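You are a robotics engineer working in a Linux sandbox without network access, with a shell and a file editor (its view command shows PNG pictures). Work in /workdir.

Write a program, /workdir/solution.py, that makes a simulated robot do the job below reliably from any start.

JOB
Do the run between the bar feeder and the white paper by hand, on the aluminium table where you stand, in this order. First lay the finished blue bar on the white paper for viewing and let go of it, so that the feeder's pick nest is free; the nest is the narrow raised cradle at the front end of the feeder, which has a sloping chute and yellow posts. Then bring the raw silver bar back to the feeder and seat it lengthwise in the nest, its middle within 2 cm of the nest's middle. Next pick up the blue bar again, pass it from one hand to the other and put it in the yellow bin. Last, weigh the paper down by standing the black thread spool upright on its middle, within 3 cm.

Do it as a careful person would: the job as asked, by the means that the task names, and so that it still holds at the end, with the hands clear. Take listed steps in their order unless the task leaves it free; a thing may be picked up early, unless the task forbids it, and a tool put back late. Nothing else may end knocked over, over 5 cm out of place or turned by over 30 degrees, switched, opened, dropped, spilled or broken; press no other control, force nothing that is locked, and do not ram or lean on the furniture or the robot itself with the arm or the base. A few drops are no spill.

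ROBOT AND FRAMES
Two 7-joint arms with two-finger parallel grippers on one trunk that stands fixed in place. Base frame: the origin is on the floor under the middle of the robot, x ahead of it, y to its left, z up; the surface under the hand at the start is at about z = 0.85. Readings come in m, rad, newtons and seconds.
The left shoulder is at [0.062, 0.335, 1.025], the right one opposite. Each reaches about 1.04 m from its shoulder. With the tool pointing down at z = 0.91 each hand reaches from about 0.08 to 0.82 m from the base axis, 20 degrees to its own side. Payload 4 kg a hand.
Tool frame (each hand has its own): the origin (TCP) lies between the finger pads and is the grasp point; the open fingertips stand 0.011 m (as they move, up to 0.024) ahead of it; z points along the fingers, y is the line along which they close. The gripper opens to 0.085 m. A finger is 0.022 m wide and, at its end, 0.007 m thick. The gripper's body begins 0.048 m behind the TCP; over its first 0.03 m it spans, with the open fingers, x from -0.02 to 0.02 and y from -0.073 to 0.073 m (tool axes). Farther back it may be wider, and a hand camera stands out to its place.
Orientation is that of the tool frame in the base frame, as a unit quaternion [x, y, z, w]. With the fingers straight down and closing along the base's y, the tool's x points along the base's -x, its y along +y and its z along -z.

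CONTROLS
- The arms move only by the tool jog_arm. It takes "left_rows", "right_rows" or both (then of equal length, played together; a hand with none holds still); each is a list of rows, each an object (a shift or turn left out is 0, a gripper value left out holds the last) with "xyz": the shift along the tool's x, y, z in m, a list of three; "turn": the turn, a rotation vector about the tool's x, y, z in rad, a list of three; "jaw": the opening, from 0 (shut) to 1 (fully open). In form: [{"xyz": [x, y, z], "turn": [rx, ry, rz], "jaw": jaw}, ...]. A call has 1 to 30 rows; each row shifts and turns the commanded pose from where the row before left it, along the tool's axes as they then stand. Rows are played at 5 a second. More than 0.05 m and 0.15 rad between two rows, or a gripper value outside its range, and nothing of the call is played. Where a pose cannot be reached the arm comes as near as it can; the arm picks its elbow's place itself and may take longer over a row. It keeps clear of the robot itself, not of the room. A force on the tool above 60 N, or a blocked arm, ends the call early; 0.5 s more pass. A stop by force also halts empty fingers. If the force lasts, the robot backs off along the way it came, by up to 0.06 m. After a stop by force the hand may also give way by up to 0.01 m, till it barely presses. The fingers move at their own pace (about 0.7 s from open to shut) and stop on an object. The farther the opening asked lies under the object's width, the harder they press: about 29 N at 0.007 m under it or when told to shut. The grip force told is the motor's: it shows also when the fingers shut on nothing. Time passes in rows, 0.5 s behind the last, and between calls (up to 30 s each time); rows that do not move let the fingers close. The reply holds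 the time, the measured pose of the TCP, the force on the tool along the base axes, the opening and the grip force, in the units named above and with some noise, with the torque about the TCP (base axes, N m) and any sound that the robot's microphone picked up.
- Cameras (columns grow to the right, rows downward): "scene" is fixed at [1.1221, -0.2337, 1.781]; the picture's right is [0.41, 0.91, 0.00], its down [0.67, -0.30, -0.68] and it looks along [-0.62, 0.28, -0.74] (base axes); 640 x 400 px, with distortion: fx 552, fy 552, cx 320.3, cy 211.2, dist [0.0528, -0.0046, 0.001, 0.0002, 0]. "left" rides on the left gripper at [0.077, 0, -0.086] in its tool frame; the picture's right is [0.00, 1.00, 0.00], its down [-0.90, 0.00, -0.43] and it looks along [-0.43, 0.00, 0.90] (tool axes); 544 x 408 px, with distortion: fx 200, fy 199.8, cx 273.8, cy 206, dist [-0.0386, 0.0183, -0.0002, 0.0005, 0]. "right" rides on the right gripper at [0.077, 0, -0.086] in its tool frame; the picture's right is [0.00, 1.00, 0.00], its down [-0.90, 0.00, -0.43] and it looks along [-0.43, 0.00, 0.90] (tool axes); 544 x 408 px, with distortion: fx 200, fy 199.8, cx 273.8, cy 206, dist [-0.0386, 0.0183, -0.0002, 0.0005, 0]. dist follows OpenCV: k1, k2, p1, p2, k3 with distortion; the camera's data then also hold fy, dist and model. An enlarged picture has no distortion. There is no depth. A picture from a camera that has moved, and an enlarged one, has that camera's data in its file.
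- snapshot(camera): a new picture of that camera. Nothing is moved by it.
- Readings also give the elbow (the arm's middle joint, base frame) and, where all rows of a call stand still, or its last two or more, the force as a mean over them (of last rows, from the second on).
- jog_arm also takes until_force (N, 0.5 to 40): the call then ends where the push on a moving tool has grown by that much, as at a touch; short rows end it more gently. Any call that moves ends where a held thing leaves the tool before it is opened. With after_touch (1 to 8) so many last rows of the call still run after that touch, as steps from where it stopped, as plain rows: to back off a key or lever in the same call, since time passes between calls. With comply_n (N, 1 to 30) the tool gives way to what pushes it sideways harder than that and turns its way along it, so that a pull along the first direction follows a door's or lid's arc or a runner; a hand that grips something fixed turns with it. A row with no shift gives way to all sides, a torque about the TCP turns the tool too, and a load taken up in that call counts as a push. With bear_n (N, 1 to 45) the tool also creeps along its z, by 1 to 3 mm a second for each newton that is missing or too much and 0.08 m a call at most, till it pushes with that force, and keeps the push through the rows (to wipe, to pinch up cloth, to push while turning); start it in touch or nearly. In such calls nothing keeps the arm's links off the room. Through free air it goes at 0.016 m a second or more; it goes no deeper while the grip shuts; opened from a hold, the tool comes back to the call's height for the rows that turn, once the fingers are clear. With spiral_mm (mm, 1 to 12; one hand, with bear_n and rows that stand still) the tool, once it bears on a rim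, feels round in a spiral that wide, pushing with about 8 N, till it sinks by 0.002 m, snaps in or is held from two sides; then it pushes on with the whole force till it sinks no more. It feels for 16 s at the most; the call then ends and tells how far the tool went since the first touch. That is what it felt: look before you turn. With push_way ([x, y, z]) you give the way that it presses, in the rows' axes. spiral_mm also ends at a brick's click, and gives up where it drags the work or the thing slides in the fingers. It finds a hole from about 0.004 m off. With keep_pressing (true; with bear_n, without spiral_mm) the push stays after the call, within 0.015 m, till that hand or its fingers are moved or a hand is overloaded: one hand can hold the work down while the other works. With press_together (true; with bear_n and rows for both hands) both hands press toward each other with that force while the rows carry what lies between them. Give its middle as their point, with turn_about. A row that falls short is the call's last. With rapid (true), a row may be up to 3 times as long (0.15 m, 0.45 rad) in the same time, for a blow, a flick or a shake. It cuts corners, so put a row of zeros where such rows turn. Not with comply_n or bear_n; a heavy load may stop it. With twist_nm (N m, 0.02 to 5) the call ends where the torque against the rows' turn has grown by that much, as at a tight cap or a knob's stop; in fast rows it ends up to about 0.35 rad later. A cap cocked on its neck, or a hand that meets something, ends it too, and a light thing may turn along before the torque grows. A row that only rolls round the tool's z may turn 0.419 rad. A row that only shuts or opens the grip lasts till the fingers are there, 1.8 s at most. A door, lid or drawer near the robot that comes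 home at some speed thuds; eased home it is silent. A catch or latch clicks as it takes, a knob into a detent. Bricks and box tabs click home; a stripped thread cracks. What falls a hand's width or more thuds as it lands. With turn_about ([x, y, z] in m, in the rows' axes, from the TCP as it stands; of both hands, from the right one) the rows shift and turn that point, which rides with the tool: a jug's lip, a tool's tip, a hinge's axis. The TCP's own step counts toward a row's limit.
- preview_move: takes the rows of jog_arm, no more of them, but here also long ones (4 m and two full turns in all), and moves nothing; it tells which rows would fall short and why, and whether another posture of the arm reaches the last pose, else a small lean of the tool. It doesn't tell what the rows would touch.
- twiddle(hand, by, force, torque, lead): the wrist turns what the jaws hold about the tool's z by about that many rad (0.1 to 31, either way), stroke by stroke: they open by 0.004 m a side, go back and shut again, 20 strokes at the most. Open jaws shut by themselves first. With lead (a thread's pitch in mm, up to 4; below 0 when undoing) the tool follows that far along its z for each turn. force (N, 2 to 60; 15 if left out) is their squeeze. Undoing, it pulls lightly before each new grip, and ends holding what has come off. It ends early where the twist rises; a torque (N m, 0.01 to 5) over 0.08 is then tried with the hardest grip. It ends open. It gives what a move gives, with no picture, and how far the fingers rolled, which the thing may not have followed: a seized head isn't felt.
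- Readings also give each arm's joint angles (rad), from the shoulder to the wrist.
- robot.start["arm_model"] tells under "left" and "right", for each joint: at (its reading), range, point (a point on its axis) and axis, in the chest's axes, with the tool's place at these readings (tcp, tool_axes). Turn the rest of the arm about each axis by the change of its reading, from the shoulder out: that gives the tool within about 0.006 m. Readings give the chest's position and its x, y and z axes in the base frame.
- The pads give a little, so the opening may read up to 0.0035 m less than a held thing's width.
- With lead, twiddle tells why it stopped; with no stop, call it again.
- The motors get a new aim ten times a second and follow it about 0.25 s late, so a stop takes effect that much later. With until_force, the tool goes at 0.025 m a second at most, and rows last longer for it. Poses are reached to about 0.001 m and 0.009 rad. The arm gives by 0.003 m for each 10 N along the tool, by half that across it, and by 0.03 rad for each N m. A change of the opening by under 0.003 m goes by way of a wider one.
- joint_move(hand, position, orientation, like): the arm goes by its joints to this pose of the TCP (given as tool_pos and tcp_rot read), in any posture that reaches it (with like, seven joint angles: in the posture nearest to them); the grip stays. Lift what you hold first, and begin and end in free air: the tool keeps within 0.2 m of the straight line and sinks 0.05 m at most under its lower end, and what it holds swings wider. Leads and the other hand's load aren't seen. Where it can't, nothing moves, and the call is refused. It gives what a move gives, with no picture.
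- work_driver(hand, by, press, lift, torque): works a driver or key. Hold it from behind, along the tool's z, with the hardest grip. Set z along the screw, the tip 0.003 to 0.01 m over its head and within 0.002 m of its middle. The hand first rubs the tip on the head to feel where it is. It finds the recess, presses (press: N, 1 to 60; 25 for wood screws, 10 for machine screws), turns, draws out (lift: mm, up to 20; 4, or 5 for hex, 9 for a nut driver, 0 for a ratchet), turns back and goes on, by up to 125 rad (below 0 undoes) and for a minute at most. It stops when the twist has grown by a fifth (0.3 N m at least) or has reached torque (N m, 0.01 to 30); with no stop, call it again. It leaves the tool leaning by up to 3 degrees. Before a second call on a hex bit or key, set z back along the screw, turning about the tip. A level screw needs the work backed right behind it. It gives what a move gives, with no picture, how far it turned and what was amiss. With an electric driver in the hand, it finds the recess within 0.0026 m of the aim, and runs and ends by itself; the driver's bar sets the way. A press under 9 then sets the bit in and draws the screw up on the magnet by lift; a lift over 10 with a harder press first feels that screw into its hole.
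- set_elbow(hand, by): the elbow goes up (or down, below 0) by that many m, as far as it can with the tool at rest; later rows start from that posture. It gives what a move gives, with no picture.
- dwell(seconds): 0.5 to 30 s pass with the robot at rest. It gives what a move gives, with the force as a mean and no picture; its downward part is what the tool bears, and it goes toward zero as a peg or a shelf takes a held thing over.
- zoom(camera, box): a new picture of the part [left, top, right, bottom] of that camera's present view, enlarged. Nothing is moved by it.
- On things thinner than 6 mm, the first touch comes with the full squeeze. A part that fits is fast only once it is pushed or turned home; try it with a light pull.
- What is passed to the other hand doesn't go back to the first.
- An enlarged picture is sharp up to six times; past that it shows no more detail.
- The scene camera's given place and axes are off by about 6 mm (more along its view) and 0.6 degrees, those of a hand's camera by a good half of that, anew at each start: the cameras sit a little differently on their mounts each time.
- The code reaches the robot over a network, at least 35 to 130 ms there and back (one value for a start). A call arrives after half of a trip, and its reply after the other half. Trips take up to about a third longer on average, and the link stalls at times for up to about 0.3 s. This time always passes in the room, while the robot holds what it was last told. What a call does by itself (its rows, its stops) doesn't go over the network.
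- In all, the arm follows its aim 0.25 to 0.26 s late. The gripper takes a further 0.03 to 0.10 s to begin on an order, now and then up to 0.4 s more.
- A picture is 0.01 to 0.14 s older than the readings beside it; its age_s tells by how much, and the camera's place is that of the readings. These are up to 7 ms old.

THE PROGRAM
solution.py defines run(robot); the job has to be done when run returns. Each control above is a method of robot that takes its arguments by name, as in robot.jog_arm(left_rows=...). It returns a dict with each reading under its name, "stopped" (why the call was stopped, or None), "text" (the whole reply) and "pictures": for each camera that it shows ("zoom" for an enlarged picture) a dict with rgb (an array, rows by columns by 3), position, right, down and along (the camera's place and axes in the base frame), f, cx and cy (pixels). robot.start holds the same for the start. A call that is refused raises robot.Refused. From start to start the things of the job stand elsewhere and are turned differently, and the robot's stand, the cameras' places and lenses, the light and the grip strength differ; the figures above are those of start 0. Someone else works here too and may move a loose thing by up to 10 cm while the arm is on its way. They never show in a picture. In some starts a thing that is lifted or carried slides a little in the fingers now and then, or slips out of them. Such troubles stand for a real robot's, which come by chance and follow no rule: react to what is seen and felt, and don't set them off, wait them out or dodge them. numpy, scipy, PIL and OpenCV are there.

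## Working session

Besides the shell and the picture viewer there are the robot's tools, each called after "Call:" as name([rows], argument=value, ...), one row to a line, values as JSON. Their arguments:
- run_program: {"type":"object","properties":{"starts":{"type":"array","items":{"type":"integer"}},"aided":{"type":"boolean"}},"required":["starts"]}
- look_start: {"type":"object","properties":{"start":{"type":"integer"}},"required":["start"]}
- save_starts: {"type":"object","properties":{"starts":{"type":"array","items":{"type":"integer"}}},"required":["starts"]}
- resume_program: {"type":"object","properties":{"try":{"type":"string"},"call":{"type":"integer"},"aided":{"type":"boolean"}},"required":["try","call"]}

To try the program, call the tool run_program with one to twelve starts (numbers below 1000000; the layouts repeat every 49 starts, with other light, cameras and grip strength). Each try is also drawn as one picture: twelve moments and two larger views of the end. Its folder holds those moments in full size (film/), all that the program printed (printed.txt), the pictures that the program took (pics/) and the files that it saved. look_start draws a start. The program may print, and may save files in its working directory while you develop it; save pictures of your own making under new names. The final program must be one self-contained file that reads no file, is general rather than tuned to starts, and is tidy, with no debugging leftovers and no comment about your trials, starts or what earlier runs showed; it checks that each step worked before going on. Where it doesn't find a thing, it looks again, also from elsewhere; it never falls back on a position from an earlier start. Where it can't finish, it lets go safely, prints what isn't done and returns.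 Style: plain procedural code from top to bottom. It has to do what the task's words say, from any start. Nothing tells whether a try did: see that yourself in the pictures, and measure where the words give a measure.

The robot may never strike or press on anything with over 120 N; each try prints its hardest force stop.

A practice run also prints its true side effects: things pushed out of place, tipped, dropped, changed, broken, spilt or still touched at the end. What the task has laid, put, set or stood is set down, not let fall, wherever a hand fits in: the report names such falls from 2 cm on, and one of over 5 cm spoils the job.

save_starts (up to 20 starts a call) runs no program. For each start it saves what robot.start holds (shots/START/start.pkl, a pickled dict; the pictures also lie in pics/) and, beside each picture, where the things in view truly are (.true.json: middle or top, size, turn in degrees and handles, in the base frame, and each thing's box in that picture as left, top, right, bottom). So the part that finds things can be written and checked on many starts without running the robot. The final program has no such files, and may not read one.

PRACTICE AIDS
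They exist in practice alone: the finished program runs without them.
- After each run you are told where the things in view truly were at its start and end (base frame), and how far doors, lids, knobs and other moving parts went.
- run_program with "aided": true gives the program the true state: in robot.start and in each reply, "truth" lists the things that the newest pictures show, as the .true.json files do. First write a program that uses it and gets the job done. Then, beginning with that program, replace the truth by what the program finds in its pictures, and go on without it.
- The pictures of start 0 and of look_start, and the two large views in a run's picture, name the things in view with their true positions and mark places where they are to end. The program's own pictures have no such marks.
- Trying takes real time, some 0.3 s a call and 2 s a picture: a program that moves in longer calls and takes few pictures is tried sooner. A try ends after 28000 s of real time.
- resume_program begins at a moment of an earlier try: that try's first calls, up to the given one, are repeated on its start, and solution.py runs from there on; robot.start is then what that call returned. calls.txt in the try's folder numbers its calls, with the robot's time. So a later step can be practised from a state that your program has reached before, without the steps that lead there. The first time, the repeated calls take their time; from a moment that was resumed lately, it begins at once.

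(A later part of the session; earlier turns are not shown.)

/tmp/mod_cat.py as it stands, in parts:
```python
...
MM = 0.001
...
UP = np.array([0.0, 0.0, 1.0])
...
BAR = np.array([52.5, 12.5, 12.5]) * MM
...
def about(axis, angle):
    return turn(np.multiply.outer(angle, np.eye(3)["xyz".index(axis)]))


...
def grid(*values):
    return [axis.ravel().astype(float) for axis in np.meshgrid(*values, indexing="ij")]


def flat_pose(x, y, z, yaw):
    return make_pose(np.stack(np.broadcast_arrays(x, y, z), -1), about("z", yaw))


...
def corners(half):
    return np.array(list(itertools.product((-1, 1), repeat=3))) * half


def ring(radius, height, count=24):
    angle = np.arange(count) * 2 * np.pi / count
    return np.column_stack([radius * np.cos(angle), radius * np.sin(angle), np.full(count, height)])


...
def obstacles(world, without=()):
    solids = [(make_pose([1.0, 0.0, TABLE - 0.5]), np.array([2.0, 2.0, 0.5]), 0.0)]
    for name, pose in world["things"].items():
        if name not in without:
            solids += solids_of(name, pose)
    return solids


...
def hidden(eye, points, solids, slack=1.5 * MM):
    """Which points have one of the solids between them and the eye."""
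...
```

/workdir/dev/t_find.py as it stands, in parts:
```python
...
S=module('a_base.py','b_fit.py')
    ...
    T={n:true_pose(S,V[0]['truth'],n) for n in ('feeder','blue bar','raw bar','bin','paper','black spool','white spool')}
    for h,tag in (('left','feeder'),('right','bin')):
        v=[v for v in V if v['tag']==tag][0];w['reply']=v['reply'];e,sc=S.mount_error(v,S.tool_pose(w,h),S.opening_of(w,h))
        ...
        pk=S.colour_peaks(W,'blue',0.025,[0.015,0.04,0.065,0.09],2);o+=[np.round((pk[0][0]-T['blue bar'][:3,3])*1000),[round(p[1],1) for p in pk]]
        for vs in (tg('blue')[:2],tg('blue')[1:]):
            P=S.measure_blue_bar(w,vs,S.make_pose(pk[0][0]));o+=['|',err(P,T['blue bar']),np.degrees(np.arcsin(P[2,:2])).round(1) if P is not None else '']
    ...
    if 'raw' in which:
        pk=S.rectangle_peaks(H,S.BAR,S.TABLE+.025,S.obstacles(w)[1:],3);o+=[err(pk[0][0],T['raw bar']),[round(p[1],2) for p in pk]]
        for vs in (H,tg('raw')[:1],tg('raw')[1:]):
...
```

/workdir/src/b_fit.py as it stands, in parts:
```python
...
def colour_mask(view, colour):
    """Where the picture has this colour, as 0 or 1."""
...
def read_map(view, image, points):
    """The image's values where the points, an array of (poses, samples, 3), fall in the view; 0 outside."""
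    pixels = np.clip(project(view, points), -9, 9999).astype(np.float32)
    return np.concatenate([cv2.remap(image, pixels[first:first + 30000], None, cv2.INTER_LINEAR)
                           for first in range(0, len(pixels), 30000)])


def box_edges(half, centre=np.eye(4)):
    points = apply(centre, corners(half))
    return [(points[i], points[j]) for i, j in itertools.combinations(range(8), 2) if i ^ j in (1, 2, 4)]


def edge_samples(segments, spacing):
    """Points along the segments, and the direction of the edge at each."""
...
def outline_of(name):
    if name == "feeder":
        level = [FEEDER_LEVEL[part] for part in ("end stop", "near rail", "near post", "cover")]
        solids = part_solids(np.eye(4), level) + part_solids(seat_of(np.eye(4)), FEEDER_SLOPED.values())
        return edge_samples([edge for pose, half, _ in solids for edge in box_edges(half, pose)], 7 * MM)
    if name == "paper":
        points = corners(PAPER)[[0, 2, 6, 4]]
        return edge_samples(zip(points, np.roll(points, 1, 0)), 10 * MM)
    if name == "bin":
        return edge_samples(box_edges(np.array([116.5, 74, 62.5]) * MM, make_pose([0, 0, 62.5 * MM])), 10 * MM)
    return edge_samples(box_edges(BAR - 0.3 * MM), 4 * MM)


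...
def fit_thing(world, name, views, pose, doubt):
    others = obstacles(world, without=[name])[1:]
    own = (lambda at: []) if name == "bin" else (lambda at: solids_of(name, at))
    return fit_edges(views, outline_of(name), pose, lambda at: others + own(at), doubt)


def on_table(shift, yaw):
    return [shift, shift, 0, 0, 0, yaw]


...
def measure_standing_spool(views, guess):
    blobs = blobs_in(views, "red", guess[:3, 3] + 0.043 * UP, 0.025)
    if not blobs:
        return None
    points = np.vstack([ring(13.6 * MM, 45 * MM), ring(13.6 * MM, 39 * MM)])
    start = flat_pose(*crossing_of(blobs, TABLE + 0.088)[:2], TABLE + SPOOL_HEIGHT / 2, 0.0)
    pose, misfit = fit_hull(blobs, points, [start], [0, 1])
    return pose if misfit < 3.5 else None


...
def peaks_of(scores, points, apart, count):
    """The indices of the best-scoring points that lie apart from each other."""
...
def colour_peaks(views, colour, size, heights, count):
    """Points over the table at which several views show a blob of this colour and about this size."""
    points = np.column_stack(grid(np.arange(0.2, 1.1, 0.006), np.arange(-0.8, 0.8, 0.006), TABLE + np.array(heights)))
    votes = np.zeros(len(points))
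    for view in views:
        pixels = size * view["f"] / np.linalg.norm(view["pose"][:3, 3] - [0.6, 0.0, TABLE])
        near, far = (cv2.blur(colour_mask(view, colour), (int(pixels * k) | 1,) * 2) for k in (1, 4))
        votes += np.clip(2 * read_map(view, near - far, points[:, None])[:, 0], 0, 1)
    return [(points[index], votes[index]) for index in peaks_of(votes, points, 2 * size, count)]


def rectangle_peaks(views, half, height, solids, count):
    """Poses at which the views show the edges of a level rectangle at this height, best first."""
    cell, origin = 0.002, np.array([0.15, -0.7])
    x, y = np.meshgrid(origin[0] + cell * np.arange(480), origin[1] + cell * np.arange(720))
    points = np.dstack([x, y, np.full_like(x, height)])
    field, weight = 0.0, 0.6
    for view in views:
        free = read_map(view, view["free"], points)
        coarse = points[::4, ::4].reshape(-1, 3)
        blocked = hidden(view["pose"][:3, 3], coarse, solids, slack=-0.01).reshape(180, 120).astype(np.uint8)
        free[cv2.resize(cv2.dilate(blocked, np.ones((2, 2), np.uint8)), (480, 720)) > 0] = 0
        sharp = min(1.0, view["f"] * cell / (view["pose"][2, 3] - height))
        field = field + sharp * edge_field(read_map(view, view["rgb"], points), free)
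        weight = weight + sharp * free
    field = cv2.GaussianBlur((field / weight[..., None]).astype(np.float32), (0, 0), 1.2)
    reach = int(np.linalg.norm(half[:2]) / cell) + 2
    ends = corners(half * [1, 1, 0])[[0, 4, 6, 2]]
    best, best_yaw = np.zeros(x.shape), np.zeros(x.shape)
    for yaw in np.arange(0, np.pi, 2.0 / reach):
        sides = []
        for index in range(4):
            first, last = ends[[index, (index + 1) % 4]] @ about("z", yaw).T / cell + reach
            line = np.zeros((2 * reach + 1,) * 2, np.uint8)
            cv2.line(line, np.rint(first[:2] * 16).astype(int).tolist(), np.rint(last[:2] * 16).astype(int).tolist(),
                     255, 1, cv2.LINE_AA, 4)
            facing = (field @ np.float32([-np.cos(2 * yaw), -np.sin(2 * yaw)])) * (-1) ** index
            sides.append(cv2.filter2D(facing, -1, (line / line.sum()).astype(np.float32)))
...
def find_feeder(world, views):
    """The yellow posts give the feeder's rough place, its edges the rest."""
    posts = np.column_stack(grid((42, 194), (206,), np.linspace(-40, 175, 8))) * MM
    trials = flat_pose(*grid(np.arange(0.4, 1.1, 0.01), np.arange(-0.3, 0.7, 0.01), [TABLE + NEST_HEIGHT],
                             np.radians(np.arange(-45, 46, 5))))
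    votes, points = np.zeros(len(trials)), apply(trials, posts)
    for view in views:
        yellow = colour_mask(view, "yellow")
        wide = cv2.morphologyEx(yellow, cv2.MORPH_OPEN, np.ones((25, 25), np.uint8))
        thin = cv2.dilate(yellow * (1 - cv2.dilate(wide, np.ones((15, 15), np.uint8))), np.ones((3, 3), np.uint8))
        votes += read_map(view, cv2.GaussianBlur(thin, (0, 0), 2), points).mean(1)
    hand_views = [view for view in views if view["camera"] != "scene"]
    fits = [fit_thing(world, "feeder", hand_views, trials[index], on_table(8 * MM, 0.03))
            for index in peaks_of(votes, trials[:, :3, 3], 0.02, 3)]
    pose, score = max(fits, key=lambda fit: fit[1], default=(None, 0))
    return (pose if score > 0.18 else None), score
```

View /workdir/dev/v.png

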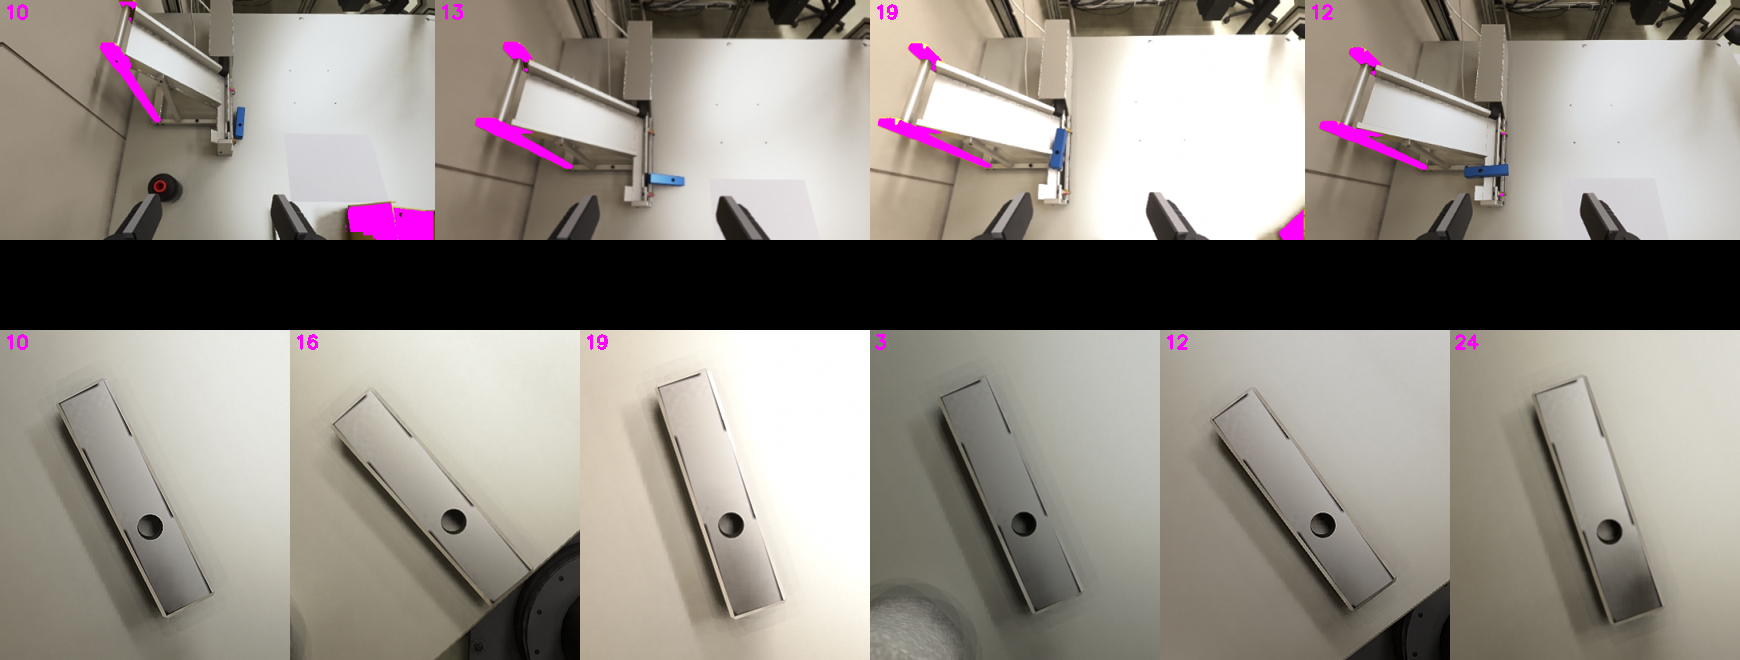

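```bash
cd /workdir; python3 - <<'E'
s=open('src/b_fit.py').read()
s=s.replace('''    return edge_samples(box_edges(BAR - 0.3 * MM), 4 * MM)
''','''    face = corners(BAR - 1.4 * MM)[[1, 3, 7, 5]] + 1.4 * MM * UP
    rim = corners(BAR * [1, 0, 0] + [0, 11.1 * MM, 11.1 * MM])
    loops = [face] + [ring(5.5 * MM, BAR[2], 12) + [x * MM, 0, 0] for x in (-15, 15)]
    loops = [loop @ about("x", quarter * np.pi / 2) for loop in loops for quarter in range(4)]
    loops += [rim[[0, 1, 3, 2]], rim[[4, 5, 7, 6]]]
    return edge_samples([edge for loop in loops for edge in zip(loop, np.roll(loop, 1, 0))], 4 * MM)
''')
s=s.replace('''    posts = np.column_stack(grid((42, 194), (206,), np.linspace(-40, 175, 8))) * MM
''','''    posts = np.array([(42, 206, z) for z in range(-50, 180, 45)] + [(194, y, 178) for y in (195, 206, 217)]) * MM
''')
s=s.replace('''    fits = [fit_thing(world, "feeder", hand_views, trials[index], on_table(8 * MM, 0.03))
            for index in peaks_of(votes, trials[:, :3, 3], 0.02, 3)]''','''    fits = [fit_thing(world, "feeder", hand_views, trials[index], on_table(8 * MM, 0.03))
            for index in peaks_of(votes, trials[:, :3, 3], 0.025, 3)]''')
s=s.replace('''        near, far = (cv2.blur(colour_mask(view, colour), (int(pixels * k) | 1,) * 2) for k in (1, 4))
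        votes += np.clip(2 * read_map(view, near - far, points[:, None])[:, 0], 0, 1)''','''        near, far = (cv2.GaussianBlur(colour_mask(view, colour), (0, 0), pixels * k) for k in (0.5, 1.5))
        votes += np.sqrt(np.clip(2 * read_map(view, near - 0.7 * far, points[:, None])[:, 0], 0, 1.5))''')
s=s.replace("return pose if misfit < 3.5 else None","return pose if misfit < 6.0 else None")
s=s.replace('''def rectangle_peaks(views, half, height, solids, count):''','''def rectangle_peaks(views, half, height, solids, count):''')
s=s.replace('''    cell, origin = 0.002, np.array([0.15, -0.7])
    x, y = np.meshgrid(origin[0] + cell * np.arange(480), origin[1] + cell * np.arange(720))''','''    cell = max(0.002, half[0] / 27)
    x, y = np.meshgrid(np.arange(0.15, 1.1, cell), np.arange(-0.6, 0.75, cell))''')
s=s.replace('''        coarse = points[::4, ::4].reshape(-1, 3)
        blocked = hidden(view["pose"][:3, 3], coarse, solids, slack=-0.01).reshape(180, 120).astype(np.uint8)
        free[cv2.resize(cv2.dilate(blocked, np.ones((2, 2), np.uint8)), (480, 720)) > 0] = 0
''','''        coarse = points[::4, ::4]
        blocked = hidden(view["pose"][:3, 3], coarse.reshape(-1, 3), solids, slack=-0.01).reshape(coarse.shape[:2])
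        free[cv2.resize(blocked.astype(np.float32), x.shape[::-1]) > 0] = 0
''')
s=s.replace("for yaw in np.arange(0, np.pi, 2.0 / reach):","for yaw in np.arange(0, np.pi, 2.5 / reach):")
open('src/b_fit.py','w').write(s)
s=open('dev/t_find.py').read()
s=s.replace("for vs in (tg('blue')[:2],tg('blue')[1:]):","for vs in (tg('blue'),tg('blue')[:2]):")
s=s.replace("    for h,tag in","    if s in (2,24): T['blue bar']=S.flat_pose(*T['blue bar'][:3,3],0.)\n    for h,tag in")
s=s.replace("pk=S.rectangle_peaks(H,S.BAR,S.TABLE+.025,S.obstacles(w)[1:],3);","pk=S.rectangle_peaks(H,S.BAR,S.TABLE+.025,S.obstacles(w)[1:],6);pk=[p for p in pk if p[0][1,3]>-0.4][:3];")
open('dev/t_find.py','w').write(s)
E
cd dev; (for k in feeder blue bin; do echo == $k; python3 t_find.py $k; done > o1.txt 2>&1 &  for k in spool paper raw; do echo == $k; python3 t_find.py $k; done >o2.txt 2>&1; wait); cat o1.txt o2.txt | sed 's/np.float64//g'
```

```text
== feeder
4 [2.9 1.3 0. ] 0.2 0.3 t=5.4
10 [-0.1 -0.1  0. ] 0.0 0.37 t=5.2
13 [ 0.9 -0.2  0. ] -0.3 0.35 t=5.1
15 NONE 0.12 t=4.9
16 [-1.9  1.7  0. ] 0.0 0.36 t=5.2
18 [-0.3  1.8  0. ] 0.3 0.35 t=5.1
19 [1.2 0.1 0. ] 0.1 0.34 t=5.0
24 [-0.8 -1.4  0. ] 0.2 0.36 t=4.1
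2 [2.3 0.6 0. ] 0.0 0.38 t=5.2
3 [ 3.1 -0.5  0. ] 0.0 0.33 t=5.1
12 [1.7 1.  0. ] 0.2 0.31 t=4.8
17 [0.8 0.  0. ] 0.0 0.37 t=4.7
== blue
4 [ 19. -22. -20.] [(6.3), (5.3)] | [0.8 0.3 0.1] 0.7 [-2.7  1.3] | [ 0.7  1.1 -1.9] 0.7 [ 3.2 -1.4] t=2.4
10 [-17.   2.   3.] [(7.3), (4.6)] | [0.3 0.2 0.5] -0.3 [0. 0.] | [0.3 0.4 0.5] -0.4 [0. 0.] t=2.1
13 [  5. -27. -19.] [(6.8), (6.6)] | [-0.1  0.  -0.2] -0.3 [25.6 -0.4] | [-0.2  0.3 -1.4] -0.3 [-26.4  -0. ] t=2.1
15 [  2. -20.   3.] [(6.5), (5.4)] | [-1.3  0.4  0.5] -0.0 [0. 0.] | [-1.3  0.4  0.5] -0.0 [0. 0.] t=2.1
16 [ 4.  4. 11.] [(4.7), (3.5)] | [-0.9  0.5  0.8] 89.6 [-69.2  -0.2] | [-0.8  0.4  1.2] 89.5 [-69.2  -0.3] t=1.9
18 [ 27.   7. -11.] [(5.3), (5.0)] | [-0.1  1.3 -0.8] 0.1 [-2.1 38.8] | [ 0.2  0.9 -2.8] 0.4 [ 0.4 30.3] t=1.9
19 [-14.  15. -19.] [(5.0), (3.7)] | [ 0.2  0.5 -0.3] -0.1 [0.2 1.9] | [ 0.7  0.5 -0.2] -0.1 [-0.2 -1.9] t=1.7
24 [-26.   2.   3.] [(6.2), (5.6)] | [-0.7 -0.4  0.5] -1.7 [0. 0.] | [-0.8 -0.3  0.5] -1.8 [0. 0.] t=2.1
2 [-29.   6.   2.] [(6.5), (6.2)] | [ 0.9 -0.5 -0.5] -3.0 [0. 0.] | [ 0.8 -0.3 -0.5] -3.2 [0. 0.] t=1.9
3 [19. -5.  3.] [(7.2), (6.3)] | [0.2 0.2 0.5] -0.6 [0. 0.] | [-0.1  0.4  0.5] -0.8 [0. 0.] t=2.0
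12 [ -1. -32.   5.] [(5.4), (4.4)] | [ 0.4 -0.6  0.9] 0.1 [-3.4 -0.7] | [ 1.   0.4 -1.3] -0.0 [ 6.1 -2.3] t=2.1
17 [  7.   1. -11.] [(5.5), (4.9)] | [ 0.7 -0.1  0.1] 0.3 [  0.3 -38. ] | [ 1.  -0.7 -2.7] 0.4 [ 0.5 30. ] t=1.8
== bin
4 [-10. -71.  60.] [(3.2), (2.0)] NONE | [ 1.1 -0.2  0. ] 0.4 t=0.7
10 [15. -8. 60.] [(8.0), (1.4)] [-1.4  0.4  0. ] 0.3 | [-1.6  0.5  0. ] -0.2 t=1.4
13 [67. 77. 60.] [(3.6), (2.1)] [ 0.6 -2.2  0. ] -0.2 | [-0.2  3.   0. ] -0.4 t=1.2
15 [57. -9. 60.] [(4.8), (1.6)] [-2.4  0.7  0. ] 0.7 | [-2.2  0.1  0. ] 0.4 t=1.2
16 [25. 84. 60.] [(5.7), (2.6)] [-1.8  0.1  0. ] 0.1 | [-1.7  0.3  0. ] 0.4 t=1.3
18 [ 26. -54.  60.] [(5.2), (2.5)] NONE | [0.2 1.1 0. ] -0.6 t=0.8
19 [ 31. -75.  60.] [(4.3), (3.0)] NONE | [-1.5  1.3  0. ] -0.2 t=0.7
24 [-28.  48.  60.] [(5.7), (2.2)] [-1.6  1.3  0. ] 0.3 | [2.5 4.3 0. ] 0.4 t=1.3
2 [ 33. -64.  60.] [(5.2), (2.2)] NONE | [-1.7  2.3  0. ] -0.7 t=0.7
3 [46. 61. 60.] [(4.2), (2.3)] [-2.2 -4.   0. ] -0.5 | [-0.8 -1.5  0. ] -0.6 t=1.3
12 [36. 49. 60.] [(5.4), (1.4)] [-1.9 -2.5  0. ] -0.8 | [-2.  -0.3  0. ] 1.0 t=1.4
17 [41. 45. 60.] [(5.7), (1.5)] [ 5.  -6.7  0. ] 1.4 | [-0.7 -0.8  0. ] 0.8 t=1.4
== spool
4 | w 4.7 0.01 [0.9 0.5 0. ] | b 3.8 0.61 [-1.4 -3.   0. ] | w 1.0 0.21  | w 1.0 0.19 [-116.6  134.     0. ] close [0.7 0.1 0. ] 0.0 t=0.2
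10 | w 4.4 0.00 [-0.8  0.5  0. ] | b 3.6 0.59 [ 2.2 -0.1  0. ] | w 1.1 0.40  | w 1.0 0.17 [-151.3  134.2    0. ] close [-0.2  0.2  0. ] 0.0 t=0.2
13 | w 4.5 0.00 [0.2 2.7 0. ] | b 4.0 0.64 [3.  0.2 0. ] | w 1.0 0.42  | w 1.0 0.21 [-159.5  136.7    0. ] close [ 0.5 -1.1  0. ] 0.0 t=0.2
15 | b 3.1 0.62 [-1.1 -0.3  0. ] | w 3.0 0.00 [-0.9 -2.3  0. ] close [-1.4 -0.4  0. ] 0.0 t=0.2
16 | w 4.8 0.00 [-2.9 -0.7  0. ] | b 3.5 0.69 [-1.7 -0.2  0. ] | w 1.0 0.21  | w 1.0 0.04 [-138.5  118.9    0. ] close [-0.8  0.6  0. ] 0.0 t=0.2
18 | b 5.6 0.67 [0.5 1.5 0. ] | w 4.5 0.00 [0.8 1.9 0. ] | w 1.1 0.45  | w 1.0 0.34  close [-0.9  0.6  0. ] 0.0 t=0.3
19 | w 3.7 0.00 [-0.3 -2.   0. ] | b 2.9 0.55 [ 0.8 -3.4  0. ] | w 1.1 0.12  | w 1.0 0.19 [-145.8  123.     0. ] close [ 0.3 -0.   0. ] 0.0 t=0.3
24 | w 3.3 0.02 [-2.7 -0.9  0. ] | b 3.1 0.67 [ 0.2 -0.6  0. ] | w 1.0 0.23 [-253.    67.1    0. ] | w 1.0 0.29  close [-0.8 -0.5  0. ] 0.0 t=0.3
2 | b 3.8 0.49 [ 4.1 -0.1  0. ] | w 3.5 0.00 [1.  1.6 0. ] | w 1.1 0.38  | w 1.0 0.36  close [0.6 0.3 0. ] 0.0 t=0.3
3 | w 5.1 0.07 [ 2.1 -0.7  0. ] | b 3.3 0.69 [1.5 1.8 0. ] | w 1.0 0.40  | w 1.0 0.53 [-232.9   15.6    0. ] close [0.4 0.5 0. ] 0.0 t=0.3
12 | w 3.5 0.00 [-1.3 -1.1  0. ] | b 3.1 0.63 [-0.1 -1.6  0. ] | w 1.0 0.10 [-117.3  118.6    0. ] | w 1.0 0.28  close [-0.1 -0.2  0. ] 0.0 t=0.3
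17 | w 4.2 0.00 [-0.3  0.   0. ] | b 3.8 0.68 [0.1 1.2 0. ] | w 1.0 0.67  | w 1.0 0.65 [-181.2  136.6    0. ] close [ 0.8 -0.3  0. ] 0.0 t=0.3
== paper
4 [2. 2. 0.] 0.3 [(0.22), (0.11)] | [4.3 2.  0. ] -0.1 0.36 | [ 1.4 -1.3  0. ] 0.2 0.78 t=2.7
10 [0. 0. 0.] 0.3 [(0.27), (0.13)] | [-0.1  1.1  0. ] -0.1 0.63 | [1.1 0.3 0. ] -0.0 0.82 t=2.5
13 [2. 2. 0.] 0.3 [(0.31), (0.1)] | [-0.1  3.2  0. ] -0.1 0.56 | [-1.  -0.1  0. ] -0.3 0.86 t=2.6
15 [-2.  2.  0.] 0.3 [(0.33), (0.17)] | [-1.7  1.4  0. ] 0.2 0.63 | [-2.4  0.7  0. ] -0.1 0.81 t=2.6
16 [-2.  2.  0.] 0.3 [(0.34), (0.15)] | [-1.2  0.6  0. ] 0.2 0.58 | [-0.5  1.3  0. ] 0.1 0.75 t=2.6
18 [-2.  2.  0.] 0.3 [(0.32), (0.14)] | [0.7 0.9 0. ] -0.1 0.54 | [-1.   3.4  0. ] 0.1 0.82 t=2.5
19 [-2.  4.  0.] 0.3 [(0.24), (0.12)] | [0.3 3.4 0. ] -0.1 0.41 | [ 1.2 -0.2  0. ] 0.1 0.52 t=2.5
24 [0. 0. 0.] 0.3 [(0.3), (0.12)] | [-0.8 -0.5  0. ] -0.1 0.45 | [-1.8 -1.1  0. ] -0.1 0.87 t=2.6
2 [2. 3. 0.] 0.5 [(0.27), (0.15)] | [0.2 1.4 0. ] -0.2 0.55 | [0.9 0.2 0. ] -0.0 0.77 t=2.6
3 [0. 0. 0.] 0.3 [(0.31), (0.13)] | [ 0.6 -0.8  0. ] -0.1 0.52 | [0.7 0.5 0. ] -0.4 0.84 t=2.7
12 [-2.  0.  0.] 0.3 [(0.33), (0.14)] | [-2.3 -0.8  0. ] 0.5 0.53 | [ 1.6 -0.3  0. ] 0.2 0.83 t=2.8
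17 [0. 2. 0.] 0.3 [(0.33), (0.11)] | [1.3 0.2 0. ] 0.2 0.63 | [-0.8 -0.2  0. ] 0.2 0.88 t=2.6
== raw
4 [-7. -1. 13.] -1.0 [(0.17), (0.15), (0.15)] | [-4.9 -0.3  0.5] 0.5 0.3 | [ 0.5 -1.   0.5] 0.1 0.46 | [ 0.4 -0.5  0.5] 0.2 0.53 t=5.9
10 [-2.  0. 13.] 0.0 [(0.24), (0.15)] | [-0.8  2.5  0.5] 0.2 0.34 | [0.4 0.1 0.5] -0.0 0.46 | [-1.5 -0.3  0.5] -0.1 0.51 t=5.6
13 [-1.  3. 13.] 0.0 [(0.26), (0.18), (0.17)] | [-0.4  5.7  0.5] 3.0 0.34 | [-1.   0.7  0.5] -0.4 0.49 | [-0.5  0.5  0.5] -0.4 0.47 t=5.6
15 [-2.  1. 13.] 0.0 [(0.27), (0.15), (0.14)] | [-1.4 -0.8  0.5] -0.9 0.37 | [-1.3 -0.2  0.5] -0.1 0.47 | [-1.2  0.2  0.5] -0.0 0.59 t=5.7
16 [ 0. -1. 13.] -1.0 [(0.26), (0.17), (0.16)] | [-1.3  1.2  0.5] -0.5 0.33 | [-0.   0.3  0.5] 0.2 0.46 | [0.5 0.2 0.5] 0.3 0.45 t=5.7
18 [ 2.  1. 13.] 0.0 [(0.24)] | [2.  3.1 0.5] -0.2 0.33 | [-0.4  1.8  0.5] 0.1 0.45 | [-0.1  1.3  0.5] 0.2 0.54 t=5.5
19 [-2. -1. 13.] 0.0 [(0.23), (0.17), (0.15)] | [-1.5 -1.4  0.5] -0.1 0.37 | [0.6 5.1 0.5] 0.2 0.48 | [0.7 0.1 0.5] 0.1 0.54 t=5.5
24 [-3. -2. 13.] -1.0 [(0.24), (0.17)] | [-2.5 -2.4  0.5] -1.6 0.32 | [ 0.3 -0.5  0.5] 0.0 0.48 | [-0.1 -0.4  0.5] -0.1 0.53 t=5.5
2 [ 0.  1. 13.] 5.1 [(0.24), (0.19), (0.17)] | [ 0.1 -0.2  0.5] -2.0 0.31 | [ 1.  -0.8  0.5] -0.3 0.52 | [ 0.3 -1.   0.5] -0.3 0.53 t=5.3
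3 [-3.  1. 13.] -1.0 [(0.2), (0.14)] | [2.9 0.9 0.5] 3.0 0.28 | [0.1 5.1 0.5] -0.5 0.38 | [-10.4  10.5   0.5] -1.1 0.29 t=5.7
12 [-3.  0. 13.] 0.0 [(0.24), (0.15)] | [-1.8 -2.5  0.5] 0.4 0.3 | [1.4 4.3 0.5] 0.3 0.4 | [1.1 5.5 0.5] 0.1 0.41 t=5.6
17 [ 0.  5. 13.] 0.0 [(0.18), (0.15), (0.15)] | [ 0.8 -0.4  0.5] -0.4 0.33 | [-0.3  5.8  0.5] -0.2 0.37 | [-1.2  7.3  0.5] -0.1 0.36 t=5.5
```

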